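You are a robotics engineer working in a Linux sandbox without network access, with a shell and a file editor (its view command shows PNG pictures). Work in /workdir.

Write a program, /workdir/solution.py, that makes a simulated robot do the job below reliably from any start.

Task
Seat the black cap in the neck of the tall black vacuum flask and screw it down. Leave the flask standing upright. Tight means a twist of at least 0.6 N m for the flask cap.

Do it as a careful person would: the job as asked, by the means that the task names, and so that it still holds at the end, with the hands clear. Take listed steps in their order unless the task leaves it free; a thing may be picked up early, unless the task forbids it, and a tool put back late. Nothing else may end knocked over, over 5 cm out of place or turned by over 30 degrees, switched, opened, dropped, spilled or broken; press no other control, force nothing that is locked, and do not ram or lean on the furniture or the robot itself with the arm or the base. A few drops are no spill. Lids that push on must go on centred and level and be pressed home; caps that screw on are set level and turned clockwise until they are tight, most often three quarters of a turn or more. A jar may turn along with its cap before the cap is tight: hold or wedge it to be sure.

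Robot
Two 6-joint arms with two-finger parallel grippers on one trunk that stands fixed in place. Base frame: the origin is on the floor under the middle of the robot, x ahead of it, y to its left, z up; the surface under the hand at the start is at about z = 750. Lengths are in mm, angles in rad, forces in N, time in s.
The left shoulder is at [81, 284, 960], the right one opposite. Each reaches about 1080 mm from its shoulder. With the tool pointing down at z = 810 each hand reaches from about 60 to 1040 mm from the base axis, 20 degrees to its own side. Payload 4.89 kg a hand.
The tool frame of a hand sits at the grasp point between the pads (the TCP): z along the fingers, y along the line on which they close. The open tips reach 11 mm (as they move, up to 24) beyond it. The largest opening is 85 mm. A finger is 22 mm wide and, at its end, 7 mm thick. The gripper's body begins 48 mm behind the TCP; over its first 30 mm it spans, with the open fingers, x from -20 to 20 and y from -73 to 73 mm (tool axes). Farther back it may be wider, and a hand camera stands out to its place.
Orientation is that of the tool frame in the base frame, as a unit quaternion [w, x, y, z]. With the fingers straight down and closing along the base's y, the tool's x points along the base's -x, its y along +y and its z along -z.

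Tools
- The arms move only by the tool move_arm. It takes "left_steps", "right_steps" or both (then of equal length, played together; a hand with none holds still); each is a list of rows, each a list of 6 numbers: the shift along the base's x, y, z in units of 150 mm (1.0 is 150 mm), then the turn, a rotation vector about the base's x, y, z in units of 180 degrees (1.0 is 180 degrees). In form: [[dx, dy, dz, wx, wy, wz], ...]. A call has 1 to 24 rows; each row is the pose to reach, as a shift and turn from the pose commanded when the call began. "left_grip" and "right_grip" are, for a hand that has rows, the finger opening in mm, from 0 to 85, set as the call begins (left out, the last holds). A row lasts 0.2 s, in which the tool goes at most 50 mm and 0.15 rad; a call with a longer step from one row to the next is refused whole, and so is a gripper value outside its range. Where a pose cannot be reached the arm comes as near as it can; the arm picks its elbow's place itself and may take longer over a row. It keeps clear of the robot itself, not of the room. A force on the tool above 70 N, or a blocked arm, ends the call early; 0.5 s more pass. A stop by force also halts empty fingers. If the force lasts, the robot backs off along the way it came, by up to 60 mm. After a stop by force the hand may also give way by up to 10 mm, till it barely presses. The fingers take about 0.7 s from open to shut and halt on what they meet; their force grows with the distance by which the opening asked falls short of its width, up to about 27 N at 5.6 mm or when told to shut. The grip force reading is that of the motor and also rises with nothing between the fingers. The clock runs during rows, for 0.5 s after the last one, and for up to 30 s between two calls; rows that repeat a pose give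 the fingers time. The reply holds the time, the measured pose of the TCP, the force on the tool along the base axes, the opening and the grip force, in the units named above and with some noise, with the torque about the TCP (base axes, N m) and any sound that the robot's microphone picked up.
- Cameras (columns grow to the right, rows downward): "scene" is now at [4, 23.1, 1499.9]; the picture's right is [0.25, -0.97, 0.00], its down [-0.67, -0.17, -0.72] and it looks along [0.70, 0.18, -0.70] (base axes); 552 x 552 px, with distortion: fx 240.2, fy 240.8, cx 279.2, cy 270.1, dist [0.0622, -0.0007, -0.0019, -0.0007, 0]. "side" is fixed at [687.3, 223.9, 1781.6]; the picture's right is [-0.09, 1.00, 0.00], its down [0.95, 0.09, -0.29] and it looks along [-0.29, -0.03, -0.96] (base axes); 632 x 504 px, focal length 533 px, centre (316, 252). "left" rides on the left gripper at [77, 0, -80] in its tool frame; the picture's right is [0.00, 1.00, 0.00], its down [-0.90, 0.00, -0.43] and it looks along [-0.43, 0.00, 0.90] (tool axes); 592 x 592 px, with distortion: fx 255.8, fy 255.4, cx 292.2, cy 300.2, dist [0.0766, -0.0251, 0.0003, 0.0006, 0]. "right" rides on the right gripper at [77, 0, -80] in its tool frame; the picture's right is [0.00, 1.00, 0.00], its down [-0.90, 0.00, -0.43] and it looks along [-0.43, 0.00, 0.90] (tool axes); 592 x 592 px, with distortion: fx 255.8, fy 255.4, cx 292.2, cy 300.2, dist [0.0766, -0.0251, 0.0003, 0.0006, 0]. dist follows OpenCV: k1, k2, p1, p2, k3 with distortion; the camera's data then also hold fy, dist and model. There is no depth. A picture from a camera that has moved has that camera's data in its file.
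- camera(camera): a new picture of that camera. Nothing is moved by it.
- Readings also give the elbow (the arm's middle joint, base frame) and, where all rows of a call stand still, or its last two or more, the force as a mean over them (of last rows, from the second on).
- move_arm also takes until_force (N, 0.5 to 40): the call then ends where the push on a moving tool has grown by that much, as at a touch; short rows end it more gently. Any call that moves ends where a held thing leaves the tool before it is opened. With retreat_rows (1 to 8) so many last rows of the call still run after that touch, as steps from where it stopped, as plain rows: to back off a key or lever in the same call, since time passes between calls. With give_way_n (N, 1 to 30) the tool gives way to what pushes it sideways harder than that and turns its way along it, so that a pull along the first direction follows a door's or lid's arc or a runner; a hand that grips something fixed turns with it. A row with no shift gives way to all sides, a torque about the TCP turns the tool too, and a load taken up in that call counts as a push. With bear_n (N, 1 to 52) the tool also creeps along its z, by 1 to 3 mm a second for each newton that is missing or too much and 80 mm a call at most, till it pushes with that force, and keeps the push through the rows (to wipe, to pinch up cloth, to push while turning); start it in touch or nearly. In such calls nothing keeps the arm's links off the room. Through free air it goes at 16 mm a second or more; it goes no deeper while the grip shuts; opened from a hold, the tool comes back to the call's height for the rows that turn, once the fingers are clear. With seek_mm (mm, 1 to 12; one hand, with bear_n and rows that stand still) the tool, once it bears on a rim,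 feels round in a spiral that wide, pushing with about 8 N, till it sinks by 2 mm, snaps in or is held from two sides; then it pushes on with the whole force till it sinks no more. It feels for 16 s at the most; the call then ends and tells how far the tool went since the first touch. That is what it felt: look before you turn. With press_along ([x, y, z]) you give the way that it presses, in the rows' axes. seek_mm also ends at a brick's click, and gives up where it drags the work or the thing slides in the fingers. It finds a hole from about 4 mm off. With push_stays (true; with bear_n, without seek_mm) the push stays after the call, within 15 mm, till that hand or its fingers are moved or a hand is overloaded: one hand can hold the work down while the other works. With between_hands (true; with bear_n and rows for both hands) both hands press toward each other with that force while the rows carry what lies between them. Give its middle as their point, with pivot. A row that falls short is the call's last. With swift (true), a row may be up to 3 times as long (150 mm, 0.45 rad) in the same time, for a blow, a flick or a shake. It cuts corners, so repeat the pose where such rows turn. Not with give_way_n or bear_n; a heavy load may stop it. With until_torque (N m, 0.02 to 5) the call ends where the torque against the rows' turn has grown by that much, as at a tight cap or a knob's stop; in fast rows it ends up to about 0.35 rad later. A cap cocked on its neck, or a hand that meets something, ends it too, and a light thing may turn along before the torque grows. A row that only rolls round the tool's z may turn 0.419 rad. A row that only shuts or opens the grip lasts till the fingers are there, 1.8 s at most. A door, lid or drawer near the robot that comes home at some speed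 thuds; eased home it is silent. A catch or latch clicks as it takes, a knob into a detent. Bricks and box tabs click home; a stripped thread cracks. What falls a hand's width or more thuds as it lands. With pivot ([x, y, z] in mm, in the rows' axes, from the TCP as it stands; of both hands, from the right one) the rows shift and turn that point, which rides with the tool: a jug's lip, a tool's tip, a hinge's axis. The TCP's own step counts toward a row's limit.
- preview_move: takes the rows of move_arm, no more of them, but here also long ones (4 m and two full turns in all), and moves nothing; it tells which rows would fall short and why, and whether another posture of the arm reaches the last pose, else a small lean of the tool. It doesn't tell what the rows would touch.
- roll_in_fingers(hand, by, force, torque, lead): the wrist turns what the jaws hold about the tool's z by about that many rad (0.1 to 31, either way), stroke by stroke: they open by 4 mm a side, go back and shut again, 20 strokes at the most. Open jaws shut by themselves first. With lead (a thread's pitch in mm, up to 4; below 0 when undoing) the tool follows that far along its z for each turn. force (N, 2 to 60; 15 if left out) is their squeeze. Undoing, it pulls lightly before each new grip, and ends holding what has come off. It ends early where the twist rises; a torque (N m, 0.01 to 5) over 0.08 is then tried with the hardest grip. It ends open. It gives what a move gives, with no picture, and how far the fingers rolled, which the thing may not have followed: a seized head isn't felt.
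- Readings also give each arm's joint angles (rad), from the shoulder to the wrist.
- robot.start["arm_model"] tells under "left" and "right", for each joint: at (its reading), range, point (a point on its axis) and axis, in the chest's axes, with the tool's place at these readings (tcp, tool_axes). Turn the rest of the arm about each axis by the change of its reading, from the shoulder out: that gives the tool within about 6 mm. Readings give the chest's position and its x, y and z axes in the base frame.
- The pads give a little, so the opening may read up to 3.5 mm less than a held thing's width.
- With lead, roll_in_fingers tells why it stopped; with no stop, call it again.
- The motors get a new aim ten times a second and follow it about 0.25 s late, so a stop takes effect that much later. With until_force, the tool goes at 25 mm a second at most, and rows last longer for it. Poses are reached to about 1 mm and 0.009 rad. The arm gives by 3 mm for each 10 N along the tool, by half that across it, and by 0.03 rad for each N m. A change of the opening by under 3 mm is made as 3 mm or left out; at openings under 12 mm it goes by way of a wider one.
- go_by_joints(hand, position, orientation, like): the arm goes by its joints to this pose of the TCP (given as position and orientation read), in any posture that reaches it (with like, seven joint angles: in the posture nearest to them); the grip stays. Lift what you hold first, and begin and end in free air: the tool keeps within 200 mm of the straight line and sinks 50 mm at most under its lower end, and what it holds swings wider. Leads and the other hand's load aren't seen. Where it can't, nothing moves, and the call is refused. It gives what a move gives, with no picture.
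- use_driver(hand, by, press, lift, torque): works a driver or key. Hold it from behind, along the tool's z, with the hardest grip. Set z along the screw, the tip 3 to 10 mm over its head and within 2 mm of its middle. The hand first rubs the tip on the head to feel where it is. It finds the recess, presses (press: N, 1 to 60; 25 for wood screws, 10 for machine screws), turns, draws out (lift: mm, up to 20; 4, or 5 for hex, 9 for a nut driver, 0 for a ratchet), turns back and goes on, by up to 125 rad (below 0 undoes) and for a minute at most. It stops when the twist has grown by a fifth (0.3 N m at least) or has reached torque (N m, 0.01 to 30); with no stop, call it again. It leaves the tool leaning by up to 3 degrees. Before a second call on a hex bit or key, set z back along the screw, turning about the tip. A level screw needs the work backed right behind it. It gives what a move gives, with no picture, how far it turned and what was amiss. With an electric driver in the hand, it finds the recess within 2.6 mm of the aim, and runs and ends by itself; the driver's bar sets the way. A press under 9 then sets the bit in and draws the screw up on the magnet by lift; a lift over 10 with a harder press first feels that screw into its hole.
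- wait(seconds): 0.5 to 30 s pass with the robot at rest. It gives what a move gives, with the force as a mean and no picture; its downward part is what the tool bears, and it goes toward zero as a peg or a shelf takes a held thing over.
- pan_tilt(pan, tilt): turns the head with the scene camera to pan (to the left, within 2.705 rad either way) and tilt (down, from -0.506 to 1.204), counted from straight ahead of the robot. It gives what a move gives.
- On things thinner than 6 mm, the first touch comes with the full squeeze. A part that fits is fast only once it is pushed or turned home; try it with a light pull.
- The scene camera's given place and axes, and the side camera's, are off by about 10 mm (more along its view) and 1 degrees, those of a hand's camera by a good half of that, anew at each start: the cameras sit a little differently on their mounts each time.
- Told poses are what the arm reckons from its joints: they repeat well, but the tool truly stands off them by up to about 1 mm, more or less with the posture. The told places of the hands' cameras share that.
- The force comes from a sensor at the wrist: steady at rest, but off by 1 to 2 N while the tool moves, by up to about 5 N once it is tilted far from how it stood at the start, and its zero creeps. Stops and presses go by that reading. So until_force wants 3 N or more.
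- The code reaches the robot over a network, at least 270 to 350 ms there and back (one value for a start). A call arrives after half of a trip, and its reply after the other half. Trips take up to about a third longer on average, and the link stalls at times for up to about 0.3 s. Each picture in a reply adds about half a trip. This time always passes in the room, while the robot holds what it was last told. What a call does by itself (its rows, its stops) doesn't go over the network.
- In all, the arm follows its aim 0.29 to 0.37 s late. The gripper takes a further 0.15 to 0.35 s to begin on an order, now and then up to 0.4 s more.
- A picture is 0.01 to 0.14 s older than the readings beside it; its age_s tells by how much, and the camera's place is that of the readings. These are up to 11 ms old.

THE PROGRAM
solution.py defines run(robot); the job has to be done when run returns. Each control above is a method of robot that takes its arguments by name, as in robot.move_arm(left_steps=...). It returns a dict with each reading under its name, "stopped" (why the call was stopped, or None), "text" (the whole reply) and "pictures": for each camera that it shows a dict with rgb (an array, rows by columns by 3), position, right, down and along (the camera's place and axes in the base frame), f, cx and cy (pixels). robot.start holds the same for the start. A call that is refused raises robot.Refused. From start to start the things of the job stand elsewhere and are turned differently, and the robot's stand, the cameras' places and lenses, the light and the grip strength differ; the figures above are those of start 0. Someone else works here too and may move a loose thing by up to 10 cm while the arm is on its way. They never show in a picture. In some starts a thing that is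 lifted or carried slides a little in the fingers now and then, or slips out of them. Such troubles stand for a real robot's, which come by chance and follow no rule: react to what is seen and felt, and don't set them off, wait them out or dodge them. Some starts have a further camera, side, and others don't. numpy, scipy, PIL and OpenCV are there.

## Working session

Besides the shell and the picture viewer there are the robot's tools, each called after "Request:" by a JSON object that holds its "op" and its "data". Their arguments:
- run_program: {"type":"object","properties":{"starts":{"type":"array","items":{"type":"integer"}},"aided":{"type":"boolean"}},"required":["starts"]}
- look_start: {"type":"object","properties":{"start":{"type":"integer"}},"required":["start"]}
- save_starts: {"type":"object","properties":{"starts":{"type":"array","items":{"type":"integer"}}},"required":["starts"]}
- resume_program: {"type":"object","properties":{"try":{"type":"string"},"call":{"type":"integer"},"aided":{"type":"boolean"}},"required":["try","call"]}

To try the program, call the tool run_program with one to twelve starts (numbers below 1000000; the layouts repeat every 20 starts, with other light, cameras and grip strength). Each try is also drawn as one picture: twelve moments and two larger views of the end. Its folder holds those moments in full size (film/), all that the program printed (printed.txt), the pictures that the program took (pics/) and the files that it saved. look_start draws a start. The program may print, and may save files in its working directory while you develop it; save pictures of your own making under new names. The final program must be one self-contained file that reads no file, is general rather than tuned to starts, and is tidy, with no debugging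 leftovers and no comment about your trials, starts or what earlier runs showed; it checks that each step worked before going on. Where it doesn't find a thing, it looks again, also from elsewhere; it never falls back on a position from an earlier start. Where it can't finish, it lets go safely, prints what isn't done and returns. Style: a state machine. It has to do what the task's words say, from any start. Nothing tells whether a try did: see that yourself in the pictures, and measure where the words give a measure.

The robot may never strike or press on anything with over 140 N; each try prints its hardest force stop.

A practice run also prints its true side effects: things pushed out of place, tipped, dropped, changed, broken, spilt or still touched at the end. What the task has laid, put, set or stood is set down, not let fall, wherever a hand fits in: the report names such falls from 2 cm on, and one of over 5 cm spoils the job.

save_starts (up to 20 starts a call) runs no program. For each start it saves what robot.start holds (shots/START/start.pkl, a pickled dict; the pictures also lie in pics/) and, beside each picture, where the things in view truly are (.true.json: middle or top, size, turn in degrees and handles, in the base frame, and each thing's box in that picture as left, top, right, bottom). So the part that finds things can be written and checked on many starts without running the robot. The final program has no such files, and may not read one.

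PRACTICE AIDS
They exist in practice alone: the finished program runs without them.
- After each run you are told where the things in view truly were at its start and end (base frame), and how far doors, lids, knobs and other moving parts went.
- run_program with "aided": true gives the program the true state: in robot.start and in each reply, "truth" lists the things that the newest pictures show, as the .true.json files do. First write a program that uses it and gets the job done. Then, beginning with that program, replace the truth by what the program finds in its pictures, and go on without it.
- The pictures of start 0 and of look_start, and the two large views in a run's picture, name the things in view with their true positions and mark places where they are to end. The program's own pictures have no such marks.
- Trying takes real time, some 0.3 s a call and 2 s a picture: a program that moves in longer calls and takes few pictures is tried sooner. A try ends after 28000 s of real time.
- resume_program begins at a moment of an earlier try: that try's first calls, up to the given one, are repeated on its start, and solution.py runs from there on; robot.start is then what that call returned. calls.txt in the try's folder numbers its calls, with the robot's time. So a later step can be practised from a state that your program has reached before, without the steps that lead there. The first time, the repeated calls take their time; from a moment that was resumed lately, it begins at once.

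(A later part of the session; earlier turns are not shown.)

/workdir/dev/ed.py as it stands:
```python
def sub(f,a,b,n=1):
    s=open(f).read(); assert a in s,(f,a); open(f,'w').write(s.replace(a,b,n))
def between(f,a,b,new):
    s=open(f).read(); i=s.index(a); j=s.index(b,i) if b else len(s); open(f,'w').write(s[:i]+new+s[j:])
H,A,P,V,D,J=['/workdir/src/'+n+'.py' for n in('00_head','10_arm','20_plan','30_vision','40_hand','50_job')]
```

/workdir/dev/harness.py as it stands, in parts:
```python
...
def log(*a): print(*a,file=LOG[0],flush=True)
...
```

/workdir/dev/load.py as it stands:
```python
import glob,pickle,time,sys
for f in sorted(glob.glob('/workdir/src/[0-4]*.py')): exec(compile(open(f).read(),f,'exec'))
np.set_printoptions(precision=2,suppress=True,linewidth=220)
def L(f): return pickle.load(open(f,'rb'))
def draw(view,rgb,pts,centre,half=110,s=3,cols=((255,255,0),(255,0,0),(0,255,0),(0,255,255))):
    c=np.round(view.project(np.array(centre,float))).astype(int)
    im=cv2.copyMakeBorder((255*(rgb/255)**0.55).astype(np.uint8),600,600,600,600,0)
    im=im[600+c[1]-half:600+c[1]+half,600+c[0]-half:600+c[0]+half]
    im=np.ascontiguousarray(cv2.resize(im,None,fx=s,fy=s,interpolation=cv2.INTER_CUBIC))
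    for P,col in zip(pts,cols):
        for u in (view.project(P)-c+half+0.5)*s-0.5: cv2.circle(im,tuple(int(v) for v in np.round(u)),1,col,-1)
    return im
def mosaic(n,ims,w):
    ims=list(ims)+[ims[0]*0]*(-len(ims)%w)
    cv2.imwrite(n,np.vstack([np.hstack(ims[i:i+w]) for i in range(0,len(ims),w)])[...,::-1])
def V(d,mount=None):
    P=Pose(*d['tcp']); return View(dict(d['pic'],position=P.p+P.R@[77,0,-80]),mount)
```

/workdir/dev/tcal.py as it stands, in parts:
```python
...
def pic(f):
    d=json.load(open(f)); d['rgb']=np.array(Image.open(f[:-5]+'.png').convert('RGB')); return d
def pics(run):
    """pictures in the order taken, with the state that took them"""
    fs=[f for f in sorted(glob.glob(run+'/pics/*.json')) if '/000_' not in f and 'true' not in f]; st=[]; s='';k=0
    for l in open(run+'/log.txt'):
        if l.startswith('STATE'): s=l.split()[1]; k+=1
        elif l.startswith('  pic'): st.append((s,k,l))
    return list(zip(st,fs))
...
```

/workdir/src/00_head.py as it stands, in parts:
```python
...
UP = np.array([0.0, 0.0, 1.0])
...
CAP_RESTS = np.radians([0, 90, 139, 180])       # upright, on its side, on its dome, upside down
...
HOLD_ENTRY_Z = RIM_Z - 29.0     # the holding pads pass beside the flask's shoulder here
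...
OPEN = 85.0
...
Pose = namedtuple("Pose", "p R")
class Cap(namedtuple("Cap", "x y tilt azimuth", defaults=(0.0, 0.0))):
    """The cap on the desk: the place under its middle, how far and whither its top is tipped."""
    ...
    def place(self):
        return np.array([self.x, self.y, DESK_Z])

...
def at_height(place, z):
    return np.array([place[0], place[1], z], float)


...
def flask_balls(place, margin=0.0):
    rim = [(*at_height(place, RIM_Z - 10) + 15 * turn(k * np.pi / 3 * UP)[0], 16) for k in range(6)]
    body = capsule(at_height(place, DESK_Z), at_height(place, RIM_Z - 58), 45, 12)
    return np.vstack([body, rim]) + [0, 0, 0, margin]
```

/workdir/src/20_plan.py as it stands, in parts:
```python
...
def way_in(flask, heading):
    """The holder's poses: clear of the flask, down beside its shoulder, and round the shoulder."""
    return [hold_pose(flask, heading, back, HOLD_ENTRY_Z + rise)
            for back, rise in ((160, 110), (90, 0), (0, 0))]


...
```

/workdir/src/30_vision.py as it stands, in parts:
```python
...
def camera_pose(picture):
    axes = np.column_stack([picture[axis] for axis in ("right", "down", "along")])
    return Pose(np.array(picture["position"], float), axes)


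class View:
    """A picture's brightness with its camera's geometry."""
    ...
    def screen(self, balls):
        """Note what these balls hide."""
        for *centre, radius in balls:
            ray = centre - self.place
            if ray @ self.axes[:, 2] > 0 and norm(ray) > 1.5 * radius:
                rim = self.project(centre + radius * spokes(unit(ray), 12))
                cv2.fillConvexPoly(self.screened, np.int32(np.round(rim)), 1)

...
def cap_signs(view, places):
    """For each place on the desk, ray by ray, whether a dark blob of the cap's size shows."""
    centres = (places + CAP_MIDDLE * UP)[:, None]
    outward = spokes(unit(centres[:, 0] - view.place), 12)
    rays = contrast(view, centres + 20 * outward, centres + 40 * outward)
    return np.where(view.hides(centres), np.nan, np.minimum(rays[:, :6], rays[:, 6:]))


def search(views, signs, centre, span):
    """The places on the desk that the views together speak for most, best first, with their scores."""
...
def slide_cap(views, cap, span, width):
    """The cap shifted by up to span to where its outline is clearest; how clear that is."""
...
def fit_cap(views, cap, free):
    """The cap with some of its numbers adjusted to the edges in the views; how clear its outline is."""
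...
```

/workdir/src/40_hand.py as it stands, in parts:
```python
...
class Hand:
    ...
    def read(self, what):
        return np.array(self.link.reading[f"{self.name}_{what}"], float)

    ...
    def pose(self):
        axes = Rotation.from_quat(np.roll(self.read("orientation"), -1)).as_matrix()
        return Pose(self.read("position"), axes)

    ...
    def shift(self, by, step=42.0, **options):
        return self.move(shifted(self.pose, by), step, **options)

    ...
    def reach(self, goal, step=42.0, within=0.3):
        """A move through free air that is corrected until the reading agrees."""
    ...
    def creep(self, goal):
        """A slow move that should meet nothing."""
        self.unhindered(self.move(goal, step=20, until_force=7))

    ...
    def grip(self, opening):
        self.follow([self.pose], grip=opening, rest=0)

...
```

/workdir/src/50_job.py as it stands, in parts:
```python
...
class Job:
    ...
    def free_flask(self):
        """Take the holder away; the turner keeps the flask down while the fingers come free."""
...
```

```bash
cd /workdir && python3 - <<'E'
import re,glob
for f in sorted(glob.glob('runs/0[23]*/log.txt')):
    T=open(f).read()
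    if 'STATE release' not in T: continue
    hold=T[T.rindex('STATE hold'):T.rindex('STATE screw')].split('\n')
    seg=T[T.index('STATE release'):].split('STATE check')[0].split('\n')
    mv=[re.match(r'\s+\S+ move (\w) n(\d+) (\[.*?\]) w(\S+) g\S+ F(\[.*?\])',l) for l in seg]; mv=[m for m in mv if m]
    if len(mv)<3: continue
    h=mv[1].group(1)
    hm=[m for m in [re.match(r'\s+\S+ move (\w) n(\d+) (\[.*?\]) w(\S+) g\S+ F(\[.*?\])',l) for l in hold] if m]
    print(f[5:-8],'base',eval(hm[-4].group(5))[2],[(round(eval(m.group(3))[2]),eval(m.group(5))[2]) for m in mv if m.group(1)==h][:-1])
E
grep -n "load()\|contact_force\|twist()\|wrist_torque" src/*.py
```

```text
024_start109 base 2.4 [(1003, 2.0), (1006, 2.2), (1010, 2.3), (1014, 2.4), (1016, 2.3), (1016, 2.8), (1181, -0.1)]
024_start124 base -2.0 [(1004, -1.8), (1008, -1.6), (1011, -1.8), (1016, -2.1), (1016, -1.8), (1200, -0.2)]
024_start135 base -1.6 [(1004, -1.5), (1006, -1.9), (1011, -2.2), (1016, -2.0), (1017, -1.3), (1345, -0.6)]
025_start108 base -4.7 [(1006, -5.1), (1008, -5.2), (1012, -5.9), (1016, -5.0), (1016, -4.4)]
025_start110 base -0.8 [(1004, -0.2), (1007, -0.7), (1011, -1.0), (1016, -0.9), (1016, -0.7), (1016, -0.6), (1200, 0.2)]
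025_start111 base -2.2 [(1004, -1.3), (1007, -1.9), (1012, -2.5), (1015, -2.1), (1017, -2.2), (1197, 0.0)]
025_start112 base 0.5 [(1007, 0.9), (1008, 0.8), (1012, 1.2), (1016, 0.7), (1016, 1.4)]
025_start113 base 1.3 [(1003, 1.5), (1008, 1.6), (1012, 1.4), (1016, 1.3), (1017, 1.2)]
025_start114 base 2.2 [(1004, 2.4), (1008, 1.7), (1012, 1.4), (1016, 1.6), (1016, 2.0)]
025_start116 base -0.4 [(1006, -1.7), (1008, -0.5), (1012, -1.0), (1016, -1.4), (1016, -0.7)]
025_start117 base 0.6 [(1006, 0.4), (1008, 0.1), (1012, 0.3), (1016, -0.1), (1016, 0.4)]
025_start118 base 0.5 [(1003, 1.2), (1006, 0.3), (1010, 0.6), (1016, 1.0), (1016, 1.0), (1200, 0.5)]
025_start119 base 1.1 [(1005, 0.3), (1008, -0.8), (1012, -0.7), (1016, -0.9), (1016, 0.3), (1111, -0.7)]
025_start123 base 3.4 [(1003, 3.3), (1006, 3.2), (1010, 2.6), (1016, 2.9), (1016, 3.1), (1361, 3.9)]
027_start141 base -0.7 [(1004, -0.6), (1008, -0.5), (1012, -0.8), (1016, 0.0), (1016, -0.4)]
027_start151 base 0.5 [(1004, 0.3), (1008, -0.2), (1012, -0.1), (1016, -0.3), (1016, 0.4)]
027_start157 base 0.4 [(1003, -0.6), (1007, -0.6), (1011, -0.8), (1016, -0.9), (1016, -0.6)]
029_start161 base -1.6 [(1004, -1.1), (1008, -1.7), (1012, -1.8), (1017, -1.2), (1016, -1.5)]
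029_start163 base -0.2 [(1003, 0.1), (1006, -0.2), (1011, -0.6), (1016, -0.1), (1016, -0.2)]
029_start166 base 2.4 [(1004, 1.9), (1007, 1.4), (1012, 1.4), (1016, 0.0), (1016, 1.9)]
029_start170 base 2.7 [(1006, 2.8), (1008, 2.2), (1011, 1.9), (1016, 2.2), (1016, 2.2)]
029_start172 base -6.1 [(1003, -5.4), (1008, -6.0), (1011, -5.8), (1016, -5.7), (1016, -5.5)]
029_start177 base 3.5 [(1004, 2.4), (1008, 2.2), (1012, 2.3), (1016, 2.5), (1016, 3.0)]
030_start167 base 2.8 [(1004, 1.9), (1008, 2.5), (1012, 1.4), (1016, 1.2), (1016, 1.8)]
030_start173 base -0.5 [(1006, -1.0), (1008, -0.8), (1012, -0.7), (1016, -0.9), (1016, -0.7)]
034_start162 base 3.2 [(1005, 2.5), (1008, 1.7), (1012, 1.9), (1016, 2.5), (1015, 2.7)]
035_start164 base 2.1 [(1004, 2.1), (1007, 2.0), (1011, 1.8), (1016, 1.7), (1016, 1.7)]
035_start174 base -1.1 [(1004, -1.3), (1008, -1.8), (1012, -1.3), (1016, -1.5), (1016, -1.6)]
035_start175 base -0.3 [(1005, -0.1), (1008, -0.6), (1011, -0.7), (1017, -0.5), (1016, -0.1), (1016, -0.2)]
035_start178 base 1.8 [(1004, 2.3), (1008, 2.0), (1012, 2.4), (1016, 2.4), (1016, 2.3)]
035_start183 base -0.3 [(1003, -0.9), (1006, -1.2), (1010, -0.9), (1016, -1.7), (1016, -1.1)]
035_start190 base -2.7 [(1006, -3.1), (1007, -2.6), (1012, -2.9), (1016, -3.0), (1016, -2.5)]
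036_start187 base 3.3 [(1006, 3.4), (1008, 3.3), (1012, 2.9), (1016, 3.0), (1016, 3.4)]
src/40_hand.py:74:        return self.read("contact_force"), self.read("wrist_torque")
src/40_hand.py:77:        return np.mean([self.load()[1][2] for _ in range(4)])
src/50_job.py:126:        slack = turner.twist()
src/50_job.py:151:            if holder.pose.p[2] > HOLD_ENTRY_Z - 6 and holder.load()[0][2] > -6:
src/50_job.py:310:            _, torque = turner.load()
src/50_job.py:320:            lever = np.cross(UP, turner.load()[1] - torque)
src/50_job.py:360:                twist, small_steps = self.turner.twist() - slack, small_steps + 1
```

```bash
cd /workdir && python3 - <<'E'
import sys; sys.path.insert(0,'dev')
from ed import *
between(J,'    def free_flask','    def let_go','''    def free_flask(self):
        """Take the holder away; the turner keeps the flask down while the fingers come free."""
        turner, holder = self.turner, self.holder
        clear, beside, _ = way_in(self.flask, self.stance.heading)
        press = 6 * UP * turner.holds_cap
        turner.shift(-press, step=2)
        try:
            holder.grip(OPEN)
            holder.reach(Pose(at_height(holder.pose.p, HOLD_ENTRY_Z), holder.pose.R), step=2, within=1)
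            holder.creep(beside)
            self.holding = False
            holder.reach(clear, within=3)
        finally:
            turner.shift(press, step=2)

''')
E
grep -E "STATE|cpu|STOP" runs/036_start176/log.txt | tail -32 | cut -c1-260
cat > /tmp/t.py <<'E'
import sys,re
sys.path.insert(0,'/workdir/dev')
from tcal import *
P=pics('runs/036_start176')
ks=sorted({k for (s,k,l),f in P if s=='sweep'}); print(ks)
sel=[f for (s,k,l),f in P if k==ks[-1]]
vs=[View(pic(f)) for f in sel]
for v in vs: v.screen(flask_balls(np.array([778,-189,750.]),25))
for sc,p in search(vs,cap_signs,(740,0),700)[:6]: print(round(sc,2),p)
ims=[cv2.resize((255*(pic(f)['rgb']/255)**0.5).astype(np.uint8),(500,500)) for f in sel if 'scene' not in f and 'side' not in f]
mosaic('/tmp/m.png',ims,3)
E
python3 /tmp/t.py
```

```text
  cpu 4.9 flask [ 777.54 -188.4  1045.  ] cap [484.06 195.88   0.     0.  ] leads [(484, 195)] off [ -0.34   0.56 -25.86] lean 0.0 right [ -32.1   127.66  127.66 -112.34] turned -28.0
STATE assign_hands va [778.0, -189.0, 897.0] y80.0 t0 cap [484.0, 196.0, 773.0] y73.0 t0
  cpu 0.9 flask [ 777.54 -188.4  1045.  ] cap [484.06 195.88   0.     0.  ] leads [(484, 195)] off [ -0.34   0.56 -25.86] lean 0.0 right [ -32.1   127.66  127.66 -112.34] turned -28.0
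STATE grasp va [778.0, -189.0, 897.0] y80.0 t0 cap [484.0, 196.0, 773.0] y73.0 t0
  1008.7 move r n11 [484.3, 195.3, 1095.9] w16.1 g2.1 F[0.7, 0.9, 0.5] T[-0.12, 0.11, -0.02] STOP stopped in row 9 (right hand): the held thing left the tool;
  cpu 0.7 flask [ 777.54 -188.4  1045.  ] cap [483.73 195.8    0.     0.  ] leads [(484, 195)] off [ -0.34   0.56 -25.86] lean 0.0 right [ -32.1   127.66  127.66 -112.34] turned -28.0
STATE recover va [778.0, -189.0, 897.0] y80.0 t0 cap [375.0, 297.0, 781.0] y22.0 t157
  cpu 0.0 flask [ 777.54 -188.4  1045.  ] cap [483.73 195.8    0.     0.  ] leads [(484, 195)] off [ -0.34   0.56 -25.86] lean 0.0 right [ -32.1   127.66  127.66 -112.34] turned -28.0
STATE survey va [778.0, -189.0, 897.0] y80.0 t0 cap [383.0, 289.0, 773.0] y20.0 t180
  cpu 0.9 flask [ 777.54 -188.4  1045.  ] cap [483.73 195.8    0.     0.  ] leads [(484, 195)] off [ -0.34   0.56 -25.86] lean 0.0 right [ -32.1   127.66  127.66 -112.34] turned -28.0
STATE sweep va [778.0, -189.0, 897.0] y80.0 t0 cap [383.0, 289.0, 773.0] y20.0 t180
  cpu 6.4 flask [ 752. -206. 1045.] cap [483.73 195.8    0.     0.  ] leads [(374, 318)] off [ -0.34   0.56 -25.86] lean 0.0 right [ -32.1   127.66  127.66 -112.34] turned -28.0
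STATE pinpoint va [778.0, -189.0, 897.0] y80.0 t0 cap [383.0, 289.0, 773.0] y20.0 t180
  cpu 0.4 flask [ 777.52 -188.4  1045.  ] cap [483.73 195.8    0.     0.  ] leads [(374, 318)] off [ -0.34   0.56 -25.86] lean 0.0 right [ -32.1   127.66  127.66 -112.34] turned -28.0
STATE inspect va [778.0, -189.0, 897.0] y80.0 t0 cap [383.0, 289.0, 773.0] y20.0 t180
  cpu 3.7 flask [ 777.52 -188.4  1045.  ] cap None leads [(374, 318)] off [ -0.34   0.56 -25.86] lean 0.0 right [ -32.1   127.66  127.66 -112.34] turned -28.0
STATE sweep va [778.0, -189.0, 897.0] y80.0 t0 cap [383.0, 289.0, 773.0] y20.0 t180
  cpu 7.8 flask [ 752. -206. 1045.] cap None leads [(374, 318), (656, -174), (668, -260), (742, -305), (824, -275), (851, -192), (803, -120), (716, -112)] off [ -0.34   0.56 -25.86] lean 0.0 right [ -32.1   127.66  127.66 -112.34] turned -28.0
STATE pinpoint va [778.0, -189.0, 897.0] y80.0 t0 cap [383.0, 289.0, 773.0] y20.0 t180
  cpu 0.5 flask [ 777.63 -188.41 1045.  ] cap None leads [(374, 318), (656, -174), (668, -260), (742, -305), (824, -275), (851, -192), (803, -120), (716, -112)] off [ -0.34   0.56 -25.86] lean 0.0 right [ -32.1   127.66  127.66 -112.34] turned -28.0
STATE inspect va [778.0, -189.0, 897.0] y80.0 t0 cap [383.0, 289.0, 773.0] y20.0 t180
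  cpu 23.1 flask [ 777.63 -188.41 1045.  ] cap None leads [(374, 318), (656, -174), (668, -260), (742, -305), (824, -275), (851, -192), (803, -120), (716, -112)] off [ -0.34   0.56 -25.86] lean 0.0 right [ -32.1   127.66  127.66 -112.34] turned -28.0
STATE sweep va [778.0, -189.0, 897.0] y80.0 t0 cap [383.0, 289.0, 773.0] y20.0 t180
  cpu 7.1 flask [ 752. -206. 1045.] cap None leads [(374, 318), (656, -174), (668, -260), (742, -305), (824, -275), (851, -192), (803, -120), (716, -112)] off [ -0.34   0.56 -25.86] lean 0.0 right [ -32.1   127.66  127.66 -112.34] turned -28.0
STATE pinpoint va [778.0, -189.0, 897.0] y80.0 t0 cap [383.0, 289.0, 773.0] y20.0 t180
  cpu 0.4 flask [ 777.63 -188.38 1045.  ] cap None leads [(374, 318), (656, -174), (668, -260), (742, -305), (824, -275), (851, -192), (803, -120), (716, -112)] off [ -0.34   0.56 -25.86] lean 0.0 right [ -32.1   127.66  127.66 -112.34] turned -28.0
STATE inspect va [778.0, -189.0, 897.0] y80.0 t0 cap [383.0, 289.0, 773.0] y20.0 t180
  cpu 21.8 flask [ 777.63 -188.38 1045.  ] cap None leads [(374, 318), (656, -174), (668, -260), (742, -305), (824, -275), (851, -192), (803, -120), (716, -112)] off [ -0.34   0.56 -25.86] lean 0.0 right [ -32.1   127.66  127.66 -112.34] turned -28.0
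STATE sweep va [778.0, -189.0, 897.0] y80.0 t0 cap [383.0, 289.0, 773.0] y20.0 t180
  cpu 0.0 flask [ 777.63 -188.38 1045.  ] cap None leads [(374, 318), (656, -174), (668, -260), (742, -305), (824, -275), (851, -192), (803, -120), (716, -112)] off [ -0.34   0.56 -25.86] lean 0.0 right [ -32.1   127.66  127.66 -112.34] turned -28.0
STATE give_up va [778.0, -189.0, 897.0] y80.0 t0 cap [383.0, 289.0, 773.0] y20.0 t180
  cpu 0.0 flask [ 777.63 -188.38 1045.  ] cap None leads [(374, 318), (656, -174), (668, -260), (742, -305), (824, -275), (851, -192), (803, -120), (716, -112)] off [ -0.34   0.56 -25.86] lean 0.0 right [ -32.1   127.66  127.66 -112.34] turned -28.0
[23, 31, 38, 45, 52, 55, 58]
0.26 [376. 316. 750.]
0.11 [ 944. -244.  750.]
0.11 [328. 500. 750.]
0.1 [  72. -492.  750.]
0.1 [ 744. -228.  750.]
0.1 [ 920. -524.  750.]
```

View /tmp/m.png

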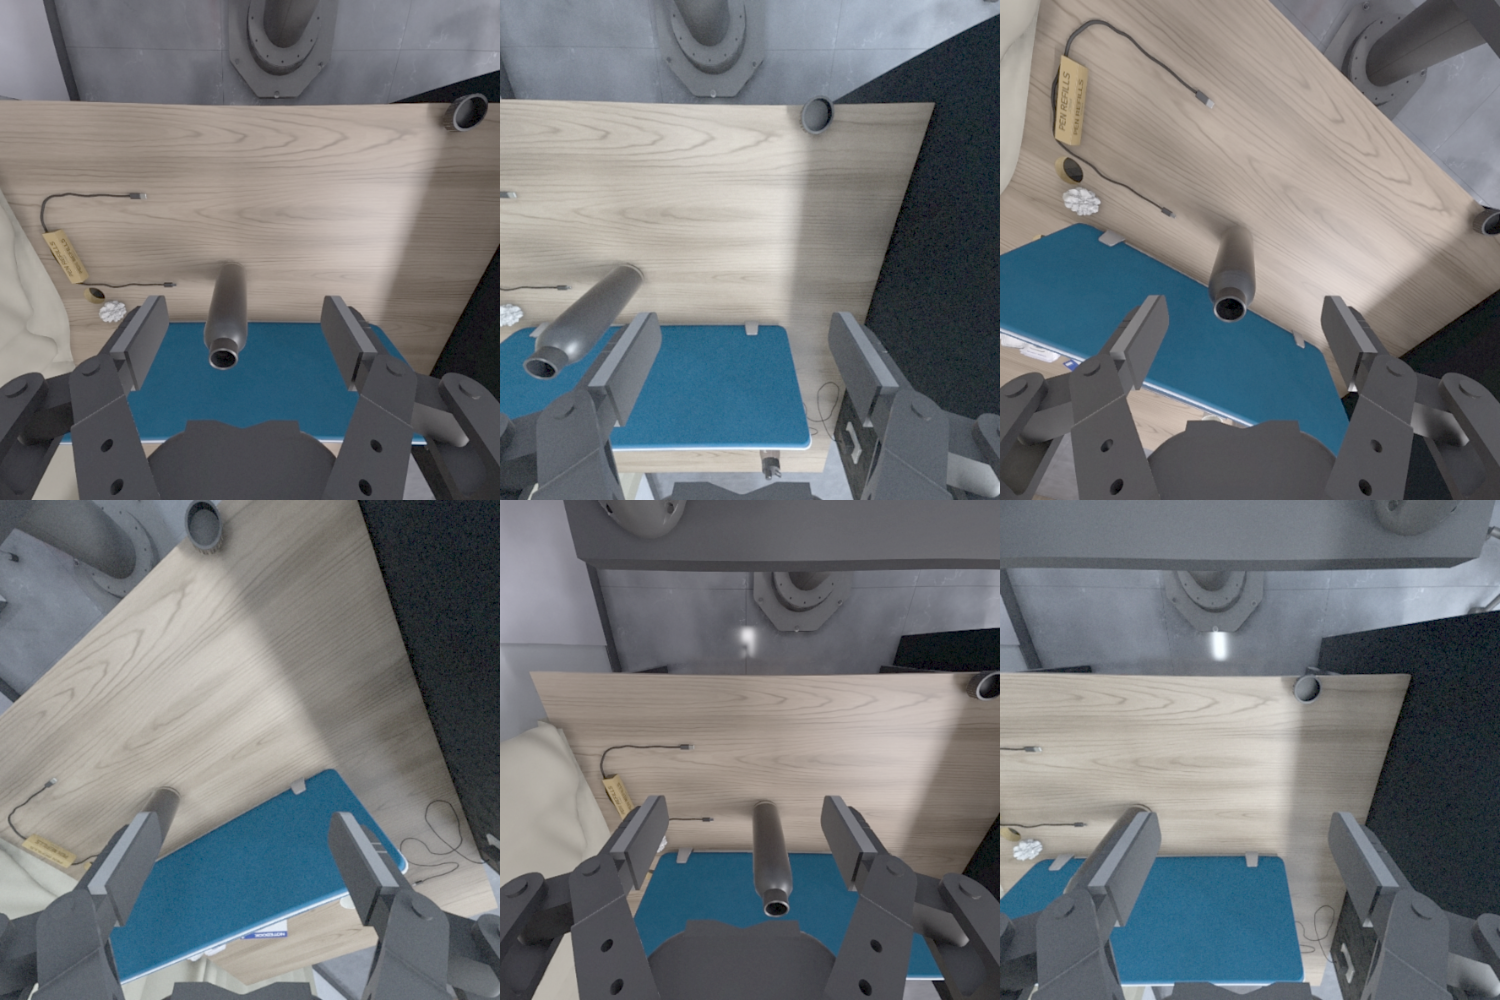

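```bash
cd /workdir && cat > dev/tinsp.py <<'E'
"""All inspect triples of some runs: the fit's clearness and blob signs, with the truth."""
import sys,re,os
sys.path.insert(0,'/workdir/dev')
from load import *
def VV(d):
    ca=d['camera_at']; A=camera_pose(d['pic']).R
    return View(dict(d['pic'],position=d['tcp'][0]+(A@ca if ca[0]<30 else d['tcp'][1]@ca)),d['mount'])
def triples(run):
    fs=sorted(glob.glob(run+'/*_inspect_*.pkl'),key=lambda f:int(os.path.basename(f).split('_')[0]))
    out=[];cur=[];li=0;last=-9
    for f in fs:
        n=int(os.path.basename(f).split('_')[0])
        if n!=last+1: cur=[];li=0
        last=n; cur.append(f)
        if len(cur)==3: out.append((cur,li)); cur=[]; li+=1
    return out
def fits(views,near):
    near = max(slide_cap(views, Cap(*near[:2], tilt), 40, 4.0) for tilt in (0.0, np.pi))[1]
    fits = []
    for tilt in (*CAP_RESTS, np.radians(35)):
        cap = near._replace(tilt=tilt)
        azimuths = [0.0] if cap.level else np.arange(12) * np.pi / 6
        cap = max(slide_cap(views, cap._replace(azimuth=way), 12, 2.0) for way in azimuths)[1]
        free = ("x", "y") if cap.level else ("x", "y", "azimuth") if tilt in CAP_RESTS else Cap._fields
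        clearness, cap = fit_cap(views, cap, free)
        fits.append((clearness - 0.03 * (len(free) - 2) ** 2, cap))
    return fits
if __name__=='__main__':
  for run in sys.argv[1:]:
    seen=set()
    for fs,li in triples(run):
        ds=[L(f) for f in fs]
        if li>=len(ds[0]['leads']): continue
        lead=ds[0]['leads'][li]; t=ds[2]['truth'].get('flask cap'); key=tuple((lead[:2]/10).round())
        if key in seen: continue
        seen.add(key)
        ok=t and t['centre'][2]<800 and norm((lead-t['centre'])[:2])<60
        vs=[VV(d) for d in ds]; F=fits(vs,lead); c,cap=max(F)
        print(run[-3:],os.path.basename(fs[0])[:3],'TRUE %3d'%t['tilt'] if ok else 'none    ','->%3d'%round(np.degrees(cap.tilt)),'clear %.2f'%c,'signs %.2f'%np.nanmean([cap_signs(v,cap.place[None]) for v in vs]),np.array([f[0] for f in F]).round(2),'err',ok and norm((cap.place-t['centre'])[:2]).round(1),'fl',norm((cap.place-ds[0]['flask'])[:2]).round(),flush=True)
E
(python3 dev/tinsp.py runs/036_start176 runs/036_start179 runs/035_start183 runs/035_start190 runs/035_start192 > /tmp/a.txt 2>&1 &); python3 dev/tinsp.py runs/035_start186 runs/035_start174 runs/035_start164 runs/035_start175 runs/035_start178 runs/034_start162 > /tmp/b.txt 2>&1; sleep 45; cat /tmp/a.txt /tmp/b.txt | grep -v Warn
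```

```text
176 15_ TRUE   0 ->  0 clear 0.86 signs 0.88 [0.86 0.47 0.48 0.42 0.69] err 0.5 fl 357.0
176 54_ TRUE   0 ->  0 clear 0.87 signs 0.88 [0.87 0.47 0.46 0.42 0.74] err 0.4 fl 357.0
176 83_ TRUE 139 ->180 clear 0.82 signs 0.98 [0.51 0.69 0.82 0.82 0.7 ] err 6.0 fl 396.0
176 112 TRUE 180 ->180 clear 0.70 signs 0.89 [0.48 0.58 0.64 0.7  0.53] err 0.6 fl 402.0
176 141 TRUE   0 ->  0 clear 0.84 signs 0.81 [0.84 0.46 0.48 0.39 0.72] err 0.1 fl 484.0
176 170 TRUE 180 -> 90 clear 0.47 signs 0.14 [0.4  0.47 0.42 0.44 0.32] err 7.0 fl 612.0
176 195 none     ->  0 clear 0.09 signs -0.08 [ 0.09  0.07  0.06  0.08 -0.04] err False fl 151.0
176 198 none     ->  0 clear 0.11 signs -0.48 [ 0.11  0.09  0.09  0.09 -0.02] err False fl 88.0
176 201 none     ->  0 clear 0.12 signs -0.04 [ 0.12  0.11  0.09  0.11 -0.  ] err False fl 64.0
176 204 none     -> 90 clear 0.12 signs 0.33 [0.11 0.12 0.12 0.11 0.02] err False fl 36.0
176 207 none     ->180 clear 0.12 signs 0.05 [ 0.11  0.12  0.09  0.12 -0.  ] err False fl 28.0
179 15_ TRUE   0 ->  0 clear 0.85 signs 0.88 [0.85 0.48 0.51 0.41 0.5 ] err 1.5 fl 283.0
179 64_ TRUE 180 ->180 clear 0.56 signs 0.58 [0.46 0.54 0.56 0.56 0.49] err 1.2 fl 85.0
179 67_ none     -> 90 clear 0.18 signs -0.51 [0.14 0.18 0.11 0.14 0.02] err False fl 125.0
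179 70_ none     -> 90 clear 0.11 signs 0.00 [0.11 0.11 0.11 0.11 0.01] err False fl 41.0
179 73_ none     ->180 clear 0.12 signs 0.09 [ 0.12  0.09  0.09  0.12 -0.  ] err False fl 116.0
179 76_ none     -> 90 clear 0.13 signs -0.25 [0.12 0.13 0.09 0.12 0.  ] err False fl 123.0
179 79_ none     ->180 clear 0.14 signs -0.42 [0.11 0.13 0.12 0.14 0.05] err False fl 72.0
179 85_ TRUE 138 ->139 clear 0.72 signs 0.96 [0.53 0.51 0.72 0.51 0.45] err 0.8 fl 207.0
179 96_ TRUE 139 ->139 clear 0.71 signs 0.91 [0.48 0.51 0.71 0.49 0.42] err 0.4 fl 158.0
179 102 TRUE   0 ->  0 clear 0.80 signs 0.90 [0.8  0.44 0.48 0.41 0.69] err 1.4 fl 185.0
179 115 TRUE   0 ->  0 clear 0.75 signs 0.79 [0.75 0.48 0.51 0.5  0.47] err 3.1 fl 295.0
179 127 TRUE   0 ->  0 clear 0.87 signs 0.84 [0.87 0.42 0.46 0.36 0.67] err 0.5 fl 292.0
179 138 TRUE   0 ->  0 clear 0.83 signs 0.70 [0.83 0.42 0.43 0.35 0.71] err 1.1 fl 398.0
183 15_ TRUE   0 ->  0 clear 0.90 signs 0.92 [0.9  0.5  0.48 0.43 0.48] err 1.2 fl 178.0
  print(run[-3:],os.path.basename(fs[0])[:3],'TRUE %3d'%t['tilt'] if ok else 'none    ','->%3d'%round(np.degrees(cap.tilt)),'clear %.2f'%c,'signs %.2f'%np.nanmean([cap_signs(v,cap.place[None]) for v in vs]),np.array([f[0] for f in F]).round(2),'err',ok and norm((cap.place-t['centre'])[:2]).round(1),'fl',norm((cap.place-ds[0]['flask'])[:2]).round(),flush=True)
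183 45_ TRUE   0 ->180 clear 0.00 signs nan [ 0.   -0.03 -0.03  0.   -0.12] err 79.9 fl 15.0
183 70_ none     ->180 clear 0.06 signs 0.18 [ 0.06  0.05  0.04  0.06 -0.05] err False fl 611.0
183 73_ none     ->  0 clear 0.18 signs -0.56 [0.18 0.14 0.15 0.17 0.09] err False fl 715.0
183 76_ none     ->  0 clear 0.14 signs -0.57 [0.14 0.11 0.09 0.12 0.  ] err False fl 83.0
183 79_ none     -> 90 clear 0.19 signs 0.01 [0.16 0.19 0.15 0.17 0.06] err False fl 167.0
183 82_ none     ->180 clear 0.20 signs -0.24 [0.15 0.19 0.14 0.2  0.05] err False fl 94.0
183 112 TRUE 180 ->180 clear 0.73 signs 0.80 [0.54 0.63 0.69 0.73 0.6 ] err 1.4 fl 163.0
183 118 TRUE 138 ->139 clear 0.79 signs 0.95 [0.62 0.64 0.79 0.67 0.59] err 0.7 fl 212.0
183 136 TRUE   0 ->  0 clear 0.90 signs 0.90 [0.9  0.44 0.48 0.39 0.46] err 0.5 fl 178.0
183 148 TRUE 180 ->180 clear 0.73 signs 0.89 [0.5  0.67 0.71 0.73 0.61] err 1.3 fl 195.0
190 15_ TRUE   0 ->  0 clear 0.85 signs 0.84 [0.85 0.46 0.53 0.45 0.44] err 1.2 fl 115.0
190 45_ TRUE 180 ->139 clear 0.62 signs 0.66 [0.55 0.59 0.62 0.61 0.54] err 6.8 fl 225.0
190 51_ TRUE 180 -> 90 clear 0.59 signs 0.33 [0.53 0.59 0.53 0.57 0.52] err 4.2 fl 248.0
190 62_ TRUE 180 -> 90 clear 0.58 signs 0.18 [0.51 0.58 0.56 0.57 0.5 ] err 3.8 fl 252.0
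190 84_ TRUE 180 ->180 clear 0.58 signs 0.78 [0.51 0.58 0.55 0.58 0.5 ] err 7.1 fl 246.0
190 90_ TRUE 139 ->139 clear 0.74 signs 0.95 [0.66 0.49 0.74 0.58 0.5 ] err 2.3 fl 191.0
190 107 TRUE   0 ->  0 clear 0.86 signs 0.81 [0.86 0.49 0.52 0.47 0.72] err 1.2 fl 206.0
192 33_ TRUE   0 ->  0 clear 0.89 signs 0.86 [0.89 0.47 0.54 0.47 0.5 ] err 0.3 fl 203.0
192 63_ none     ->180 clear 0.00 signs nan [ 0.   -0.03 -0.03  0.   -0.12] err False fl 853.0
192 88_ none     ->180 clear 0.19 signs -0.78 [0.18 0.15 0.15 0.19 0.07] err False fl 608.0
192 91_ none     ->  0 clear 0.10 signs -0.47 [ 0.1   0.09  0.08  0.08 -0.03] err False fl 78.0
192 94_ none     -> 90 clear 0.14 signs -0.04 [0.11 0.14 0.1  0.13 0.02] err False fl 67.0
192 97_ none     ->  0 clear 0.16 signs 0.12 [0.16 0.16 0.14 0.15 0.05] err False fl 75.0
192 100 none     ->180 clear 0.24 signs -0.03 [0.24 0.23 0.2  0.24 0.11] err False fl 80.0
192 103 none     ->180 clear 0.15 signs 0.02 [0.14 0.12 0.12 0.15 0.03] err False fl 72.0
186 15_ TRUE   0 ->  0 clear 0.86 signs 0.88 [0.86 0.48 0.49 0.44 0.69] err 1.4 fl 344.0
186 44_ none     -> 90 clear 0.35 signs -0.05 [0.25 0.35 0.28 0.2  0.13] err False fl 374.0
186 47_ none     ->139 clear 0.35 signs -0.86 [0.3  0.33 0.35 0.33 0.26] err False fl 599.0
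186 75_ TRUE  14 -> 90 clear 0.22 signs -0.10 [0.18 0.22 0.16 0.17 0.07] err 72.5 fl 92.0
186 78_ none     -> 90 clear 0.23 signs -0.11 [0.18 0.23 0.14 0.17 0.06] err False fl 90.0
186 81_ none     ->180 clear 0.13 signs -0.44 [0.12 0.11 0.1  0.13 0.01] err False fl 75.0
186 84_ none     ->180 clear 0.08 signs -0.39 [ 0.08  0.07  0.05  0.08 -0.04] err False fl 76.0
186 87_ none     ->  0 clear 0.08 signs -0.08 [ 0.08  0.07  0.05  0.07 -0.04] err False fl 60.0
186 90_ none     ->  0 clear 0.12 signs -0.08 [ 0.12  0.11  0.09  0.11 -0.01] err False fl 140.0
186 93_ TRUE  14 -> 90 clear 0.20 signs -0.68 [0.15 0.2  0.14 0.17 0.06] err 32.3 fl 82.0
186 115 none     -> 90 clear 0.34 signs 0.03 [0.25 0.34 0.28 0.23 0.14] err False fl 374.0
174 15_ TRUE   0 ->  0 clear 0.84 signs 0.88 [0.84 0.43 0.44 0.42 0.7 ] err 1.3 fl 440.0
174 27_ TRUE   0 ->  0 clear 0.82 signs 0.84 [0.82 0.44 0.45 0.4  0.44] err 0.8 fl 541.0
174 56_ TRUE 180 -> 90 clear 0.52 signs 0.29 [0.42 0.52 0.52 0.49 0.47] err 10.0 fl 602.0
174 62_ none     ->139 clear 0.58 signs 0.89 [0.26 0.44 0.58 0.4  0.41] err False fl 419.0
174 68_ TRUE   0 ->  0 clear 0.83 signs 0.88 [0.83 0.5  0.49 0.48 0.66] err 0.8 fl 498.0
174 79_ TRUE   0 ->  0 clear 0.84 signs 0.88 [0.84 0.5  0.51 0.5  0.71] err 0.8 fl 481.0
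174 91_ TRUE 139 ->139 clear 0.74 signs 0.97 [0.53 0.59 0.74 0.52 0.44] err 1.9 fl 149.0
174 97_ TRUE   0 ->  0 clear 0.83 signs 0.89 [0.83 0.5  0.48 0.46 0.69] err 1.2 fl 507.0
174 108 TRUE   0 ->  0 clear 0.83 signs 0.91 [0.83 0.41 0.44 0.32 0.37] err 1.1 fl 244.0
174 120 TRUE 180 ->180 clear 0.70 signs 0.95 [0.47 0.64 0.66 0.7  0.57] err 3.2 fl 145.0
174 126 TRUE 139 ->139 clear 0.75 signs 0.98 [0.6  0.59 0.75 0.63 0.5 ] err 2.6 fl 440.0
164 15_ TRUE   0 ->  0 clear 0.91 signs 0.87 [0.91 0.47 0.47 0.41 0.75] err 0.4 fl 333.0
164 27_ TRUE 180 ->180 clear 0.69 signs 0.81 [0.49 0.61 0.66 0.69 0.55] err 1.7 fl 382.0
164 33_ TRUE 138 ->139 clear 0.83 signs 0.93 [0.58 0.65 0.83 0.75 0.66] err 2.2 fl 332.0
164 62_ TRUE   0 ->  0 clear 0.90 signs 0.88 [0.9  0.45 0.43 0.38 0.44] err 0.5 fl 308.0
164 74_ TRUE 180 ->180 clear 0.79 signs 0.95 [0.46 0.67 0.7  0.79 0.62] err 1.2 fl 275.0
164 85_ TRUE   0 ->  0 clear 0.88 signs 0.88 [0.88 0.41 0.48 0.4  0.37] err 0.2 fl 339.0
164 97_ TRUE 180 ->180 clear 0.72 signs 0.90 [0.48 0.66 0.65 0.72 0.6 ] err 0.5 fl 279.0
164 114 TRUE   0 ->  0 clear 0.90 signs 0.86 [0.9  0.45 0.45 0.41 0.35] err 0.7 fl 315.0
175 15_ TRUE   0 ->  0 clear 0.93 signs 0.94 [0.93 0.48 0.45 0.35 0.8 ] err 0.3 fl 213.0
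175 27_ TRUE 180 ->180 clear 0.80 signs 0.96 [0.52 0.68 0.72 0.8  0.63] err 0.4 fl 218.0
175 33_ TRUE 139 ->139 clear 0.84 signs 0.96 [0.59 0.55 0.84 0.57 0.49] err 1.5 fl 155.0
175 39_ TRUE   0 ->  0 clear 0.91 signs 0.92 [0.91 0.45 0.49 0.42 0.79] err 0.6 fl 201.0
175 51_ TRUE   0 ->  0 clear 0.90 signs 0.88 [0.9  0.42 0.41 0.35 0.37] err 0.6 fl 201.0
175 63_ TRUE 180 ->180 clear 0.80 signs 0.94 [0.47 0.64 0.74 0.8  0.64] err 0.9 fl 252.0
175 69_ TRUE 139 ->139 clear 0.82 signs 0.96 [0.59 0.59 0.82 0.68 0.54] err 1.0 fl 179.0
175 87_ TRUE 139 ->139 clear 0.83 signs 0.96 [0.68 0.63 0.83 0.61 0.6 ] err 1.4 fl 218.0
175 93_ TRUE   0 ->  0 clear 0.91 signs 0.90 [0.91 0.47 0.45 0.36 0.79] err 0.7 fl 273.0
178 15_ TRUE   0 ->  0 clear 0.88 signs 0.90 [0.88 0.47 0.53 0.43 0.46] err 0.9 fl 192.0
178 45_ TRUE 180 ->180 clear 0.75 signs 0.94 [0.53 0.65 0.69 0.75 0.63] err 1.0 fl 169.0
178 57_ TRUE   0 ->  0 clear 0.90 signs 0.90 [0.9  0.43 0.48 0.37 0.41] err 1.0 fl 145.0
178 69_ TRUE   0 ->  0 clear 0.87 signs 0.85 [0.87 0.46 0.45 0.39 0.34] err 1.0 fl 145.0
178 81_ TRUE   0 ->  0 clear 0.85 signs 0.82 [0.85 0.45 0.47 0.43 0.73] err 0.5 fl 244.0
178 93_ TRUE 180 ->180 clear 0.65 signs 0.53 [0.44 0.58 0.62 0.65 0.54] err 1.3 fl 128.0
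162 15_ TRUE 180 ->180 clear 0.54 signs 0.71 [0.33 0.48 0.46 0.54 0.35] err 0.8 fl 676.0
162 38_ TRUE 139 ->139 clear 0.75 signs 0.88 [0.47 0.51 0.75 0.56 0.46] err 1.0 fl 623.0
162 49_ TRUE 139 ->139 clear 0.83 signs 0.96 [0.58 0.55 0.83 0.6  0.52] err 1.3 fl 287.0
162 60_ TRUE   0 ->  0 clear 0.82 signs 0.80 [0.82 0.38 0.44 0.3  0.45] err 0.9 fl 521.0
162 71_ TRUE   0 ->  0 clear 0.89 signs 0.75 [0.89 0.51 0.53 0.47 0.76] err 0.5 fl 447.0
```

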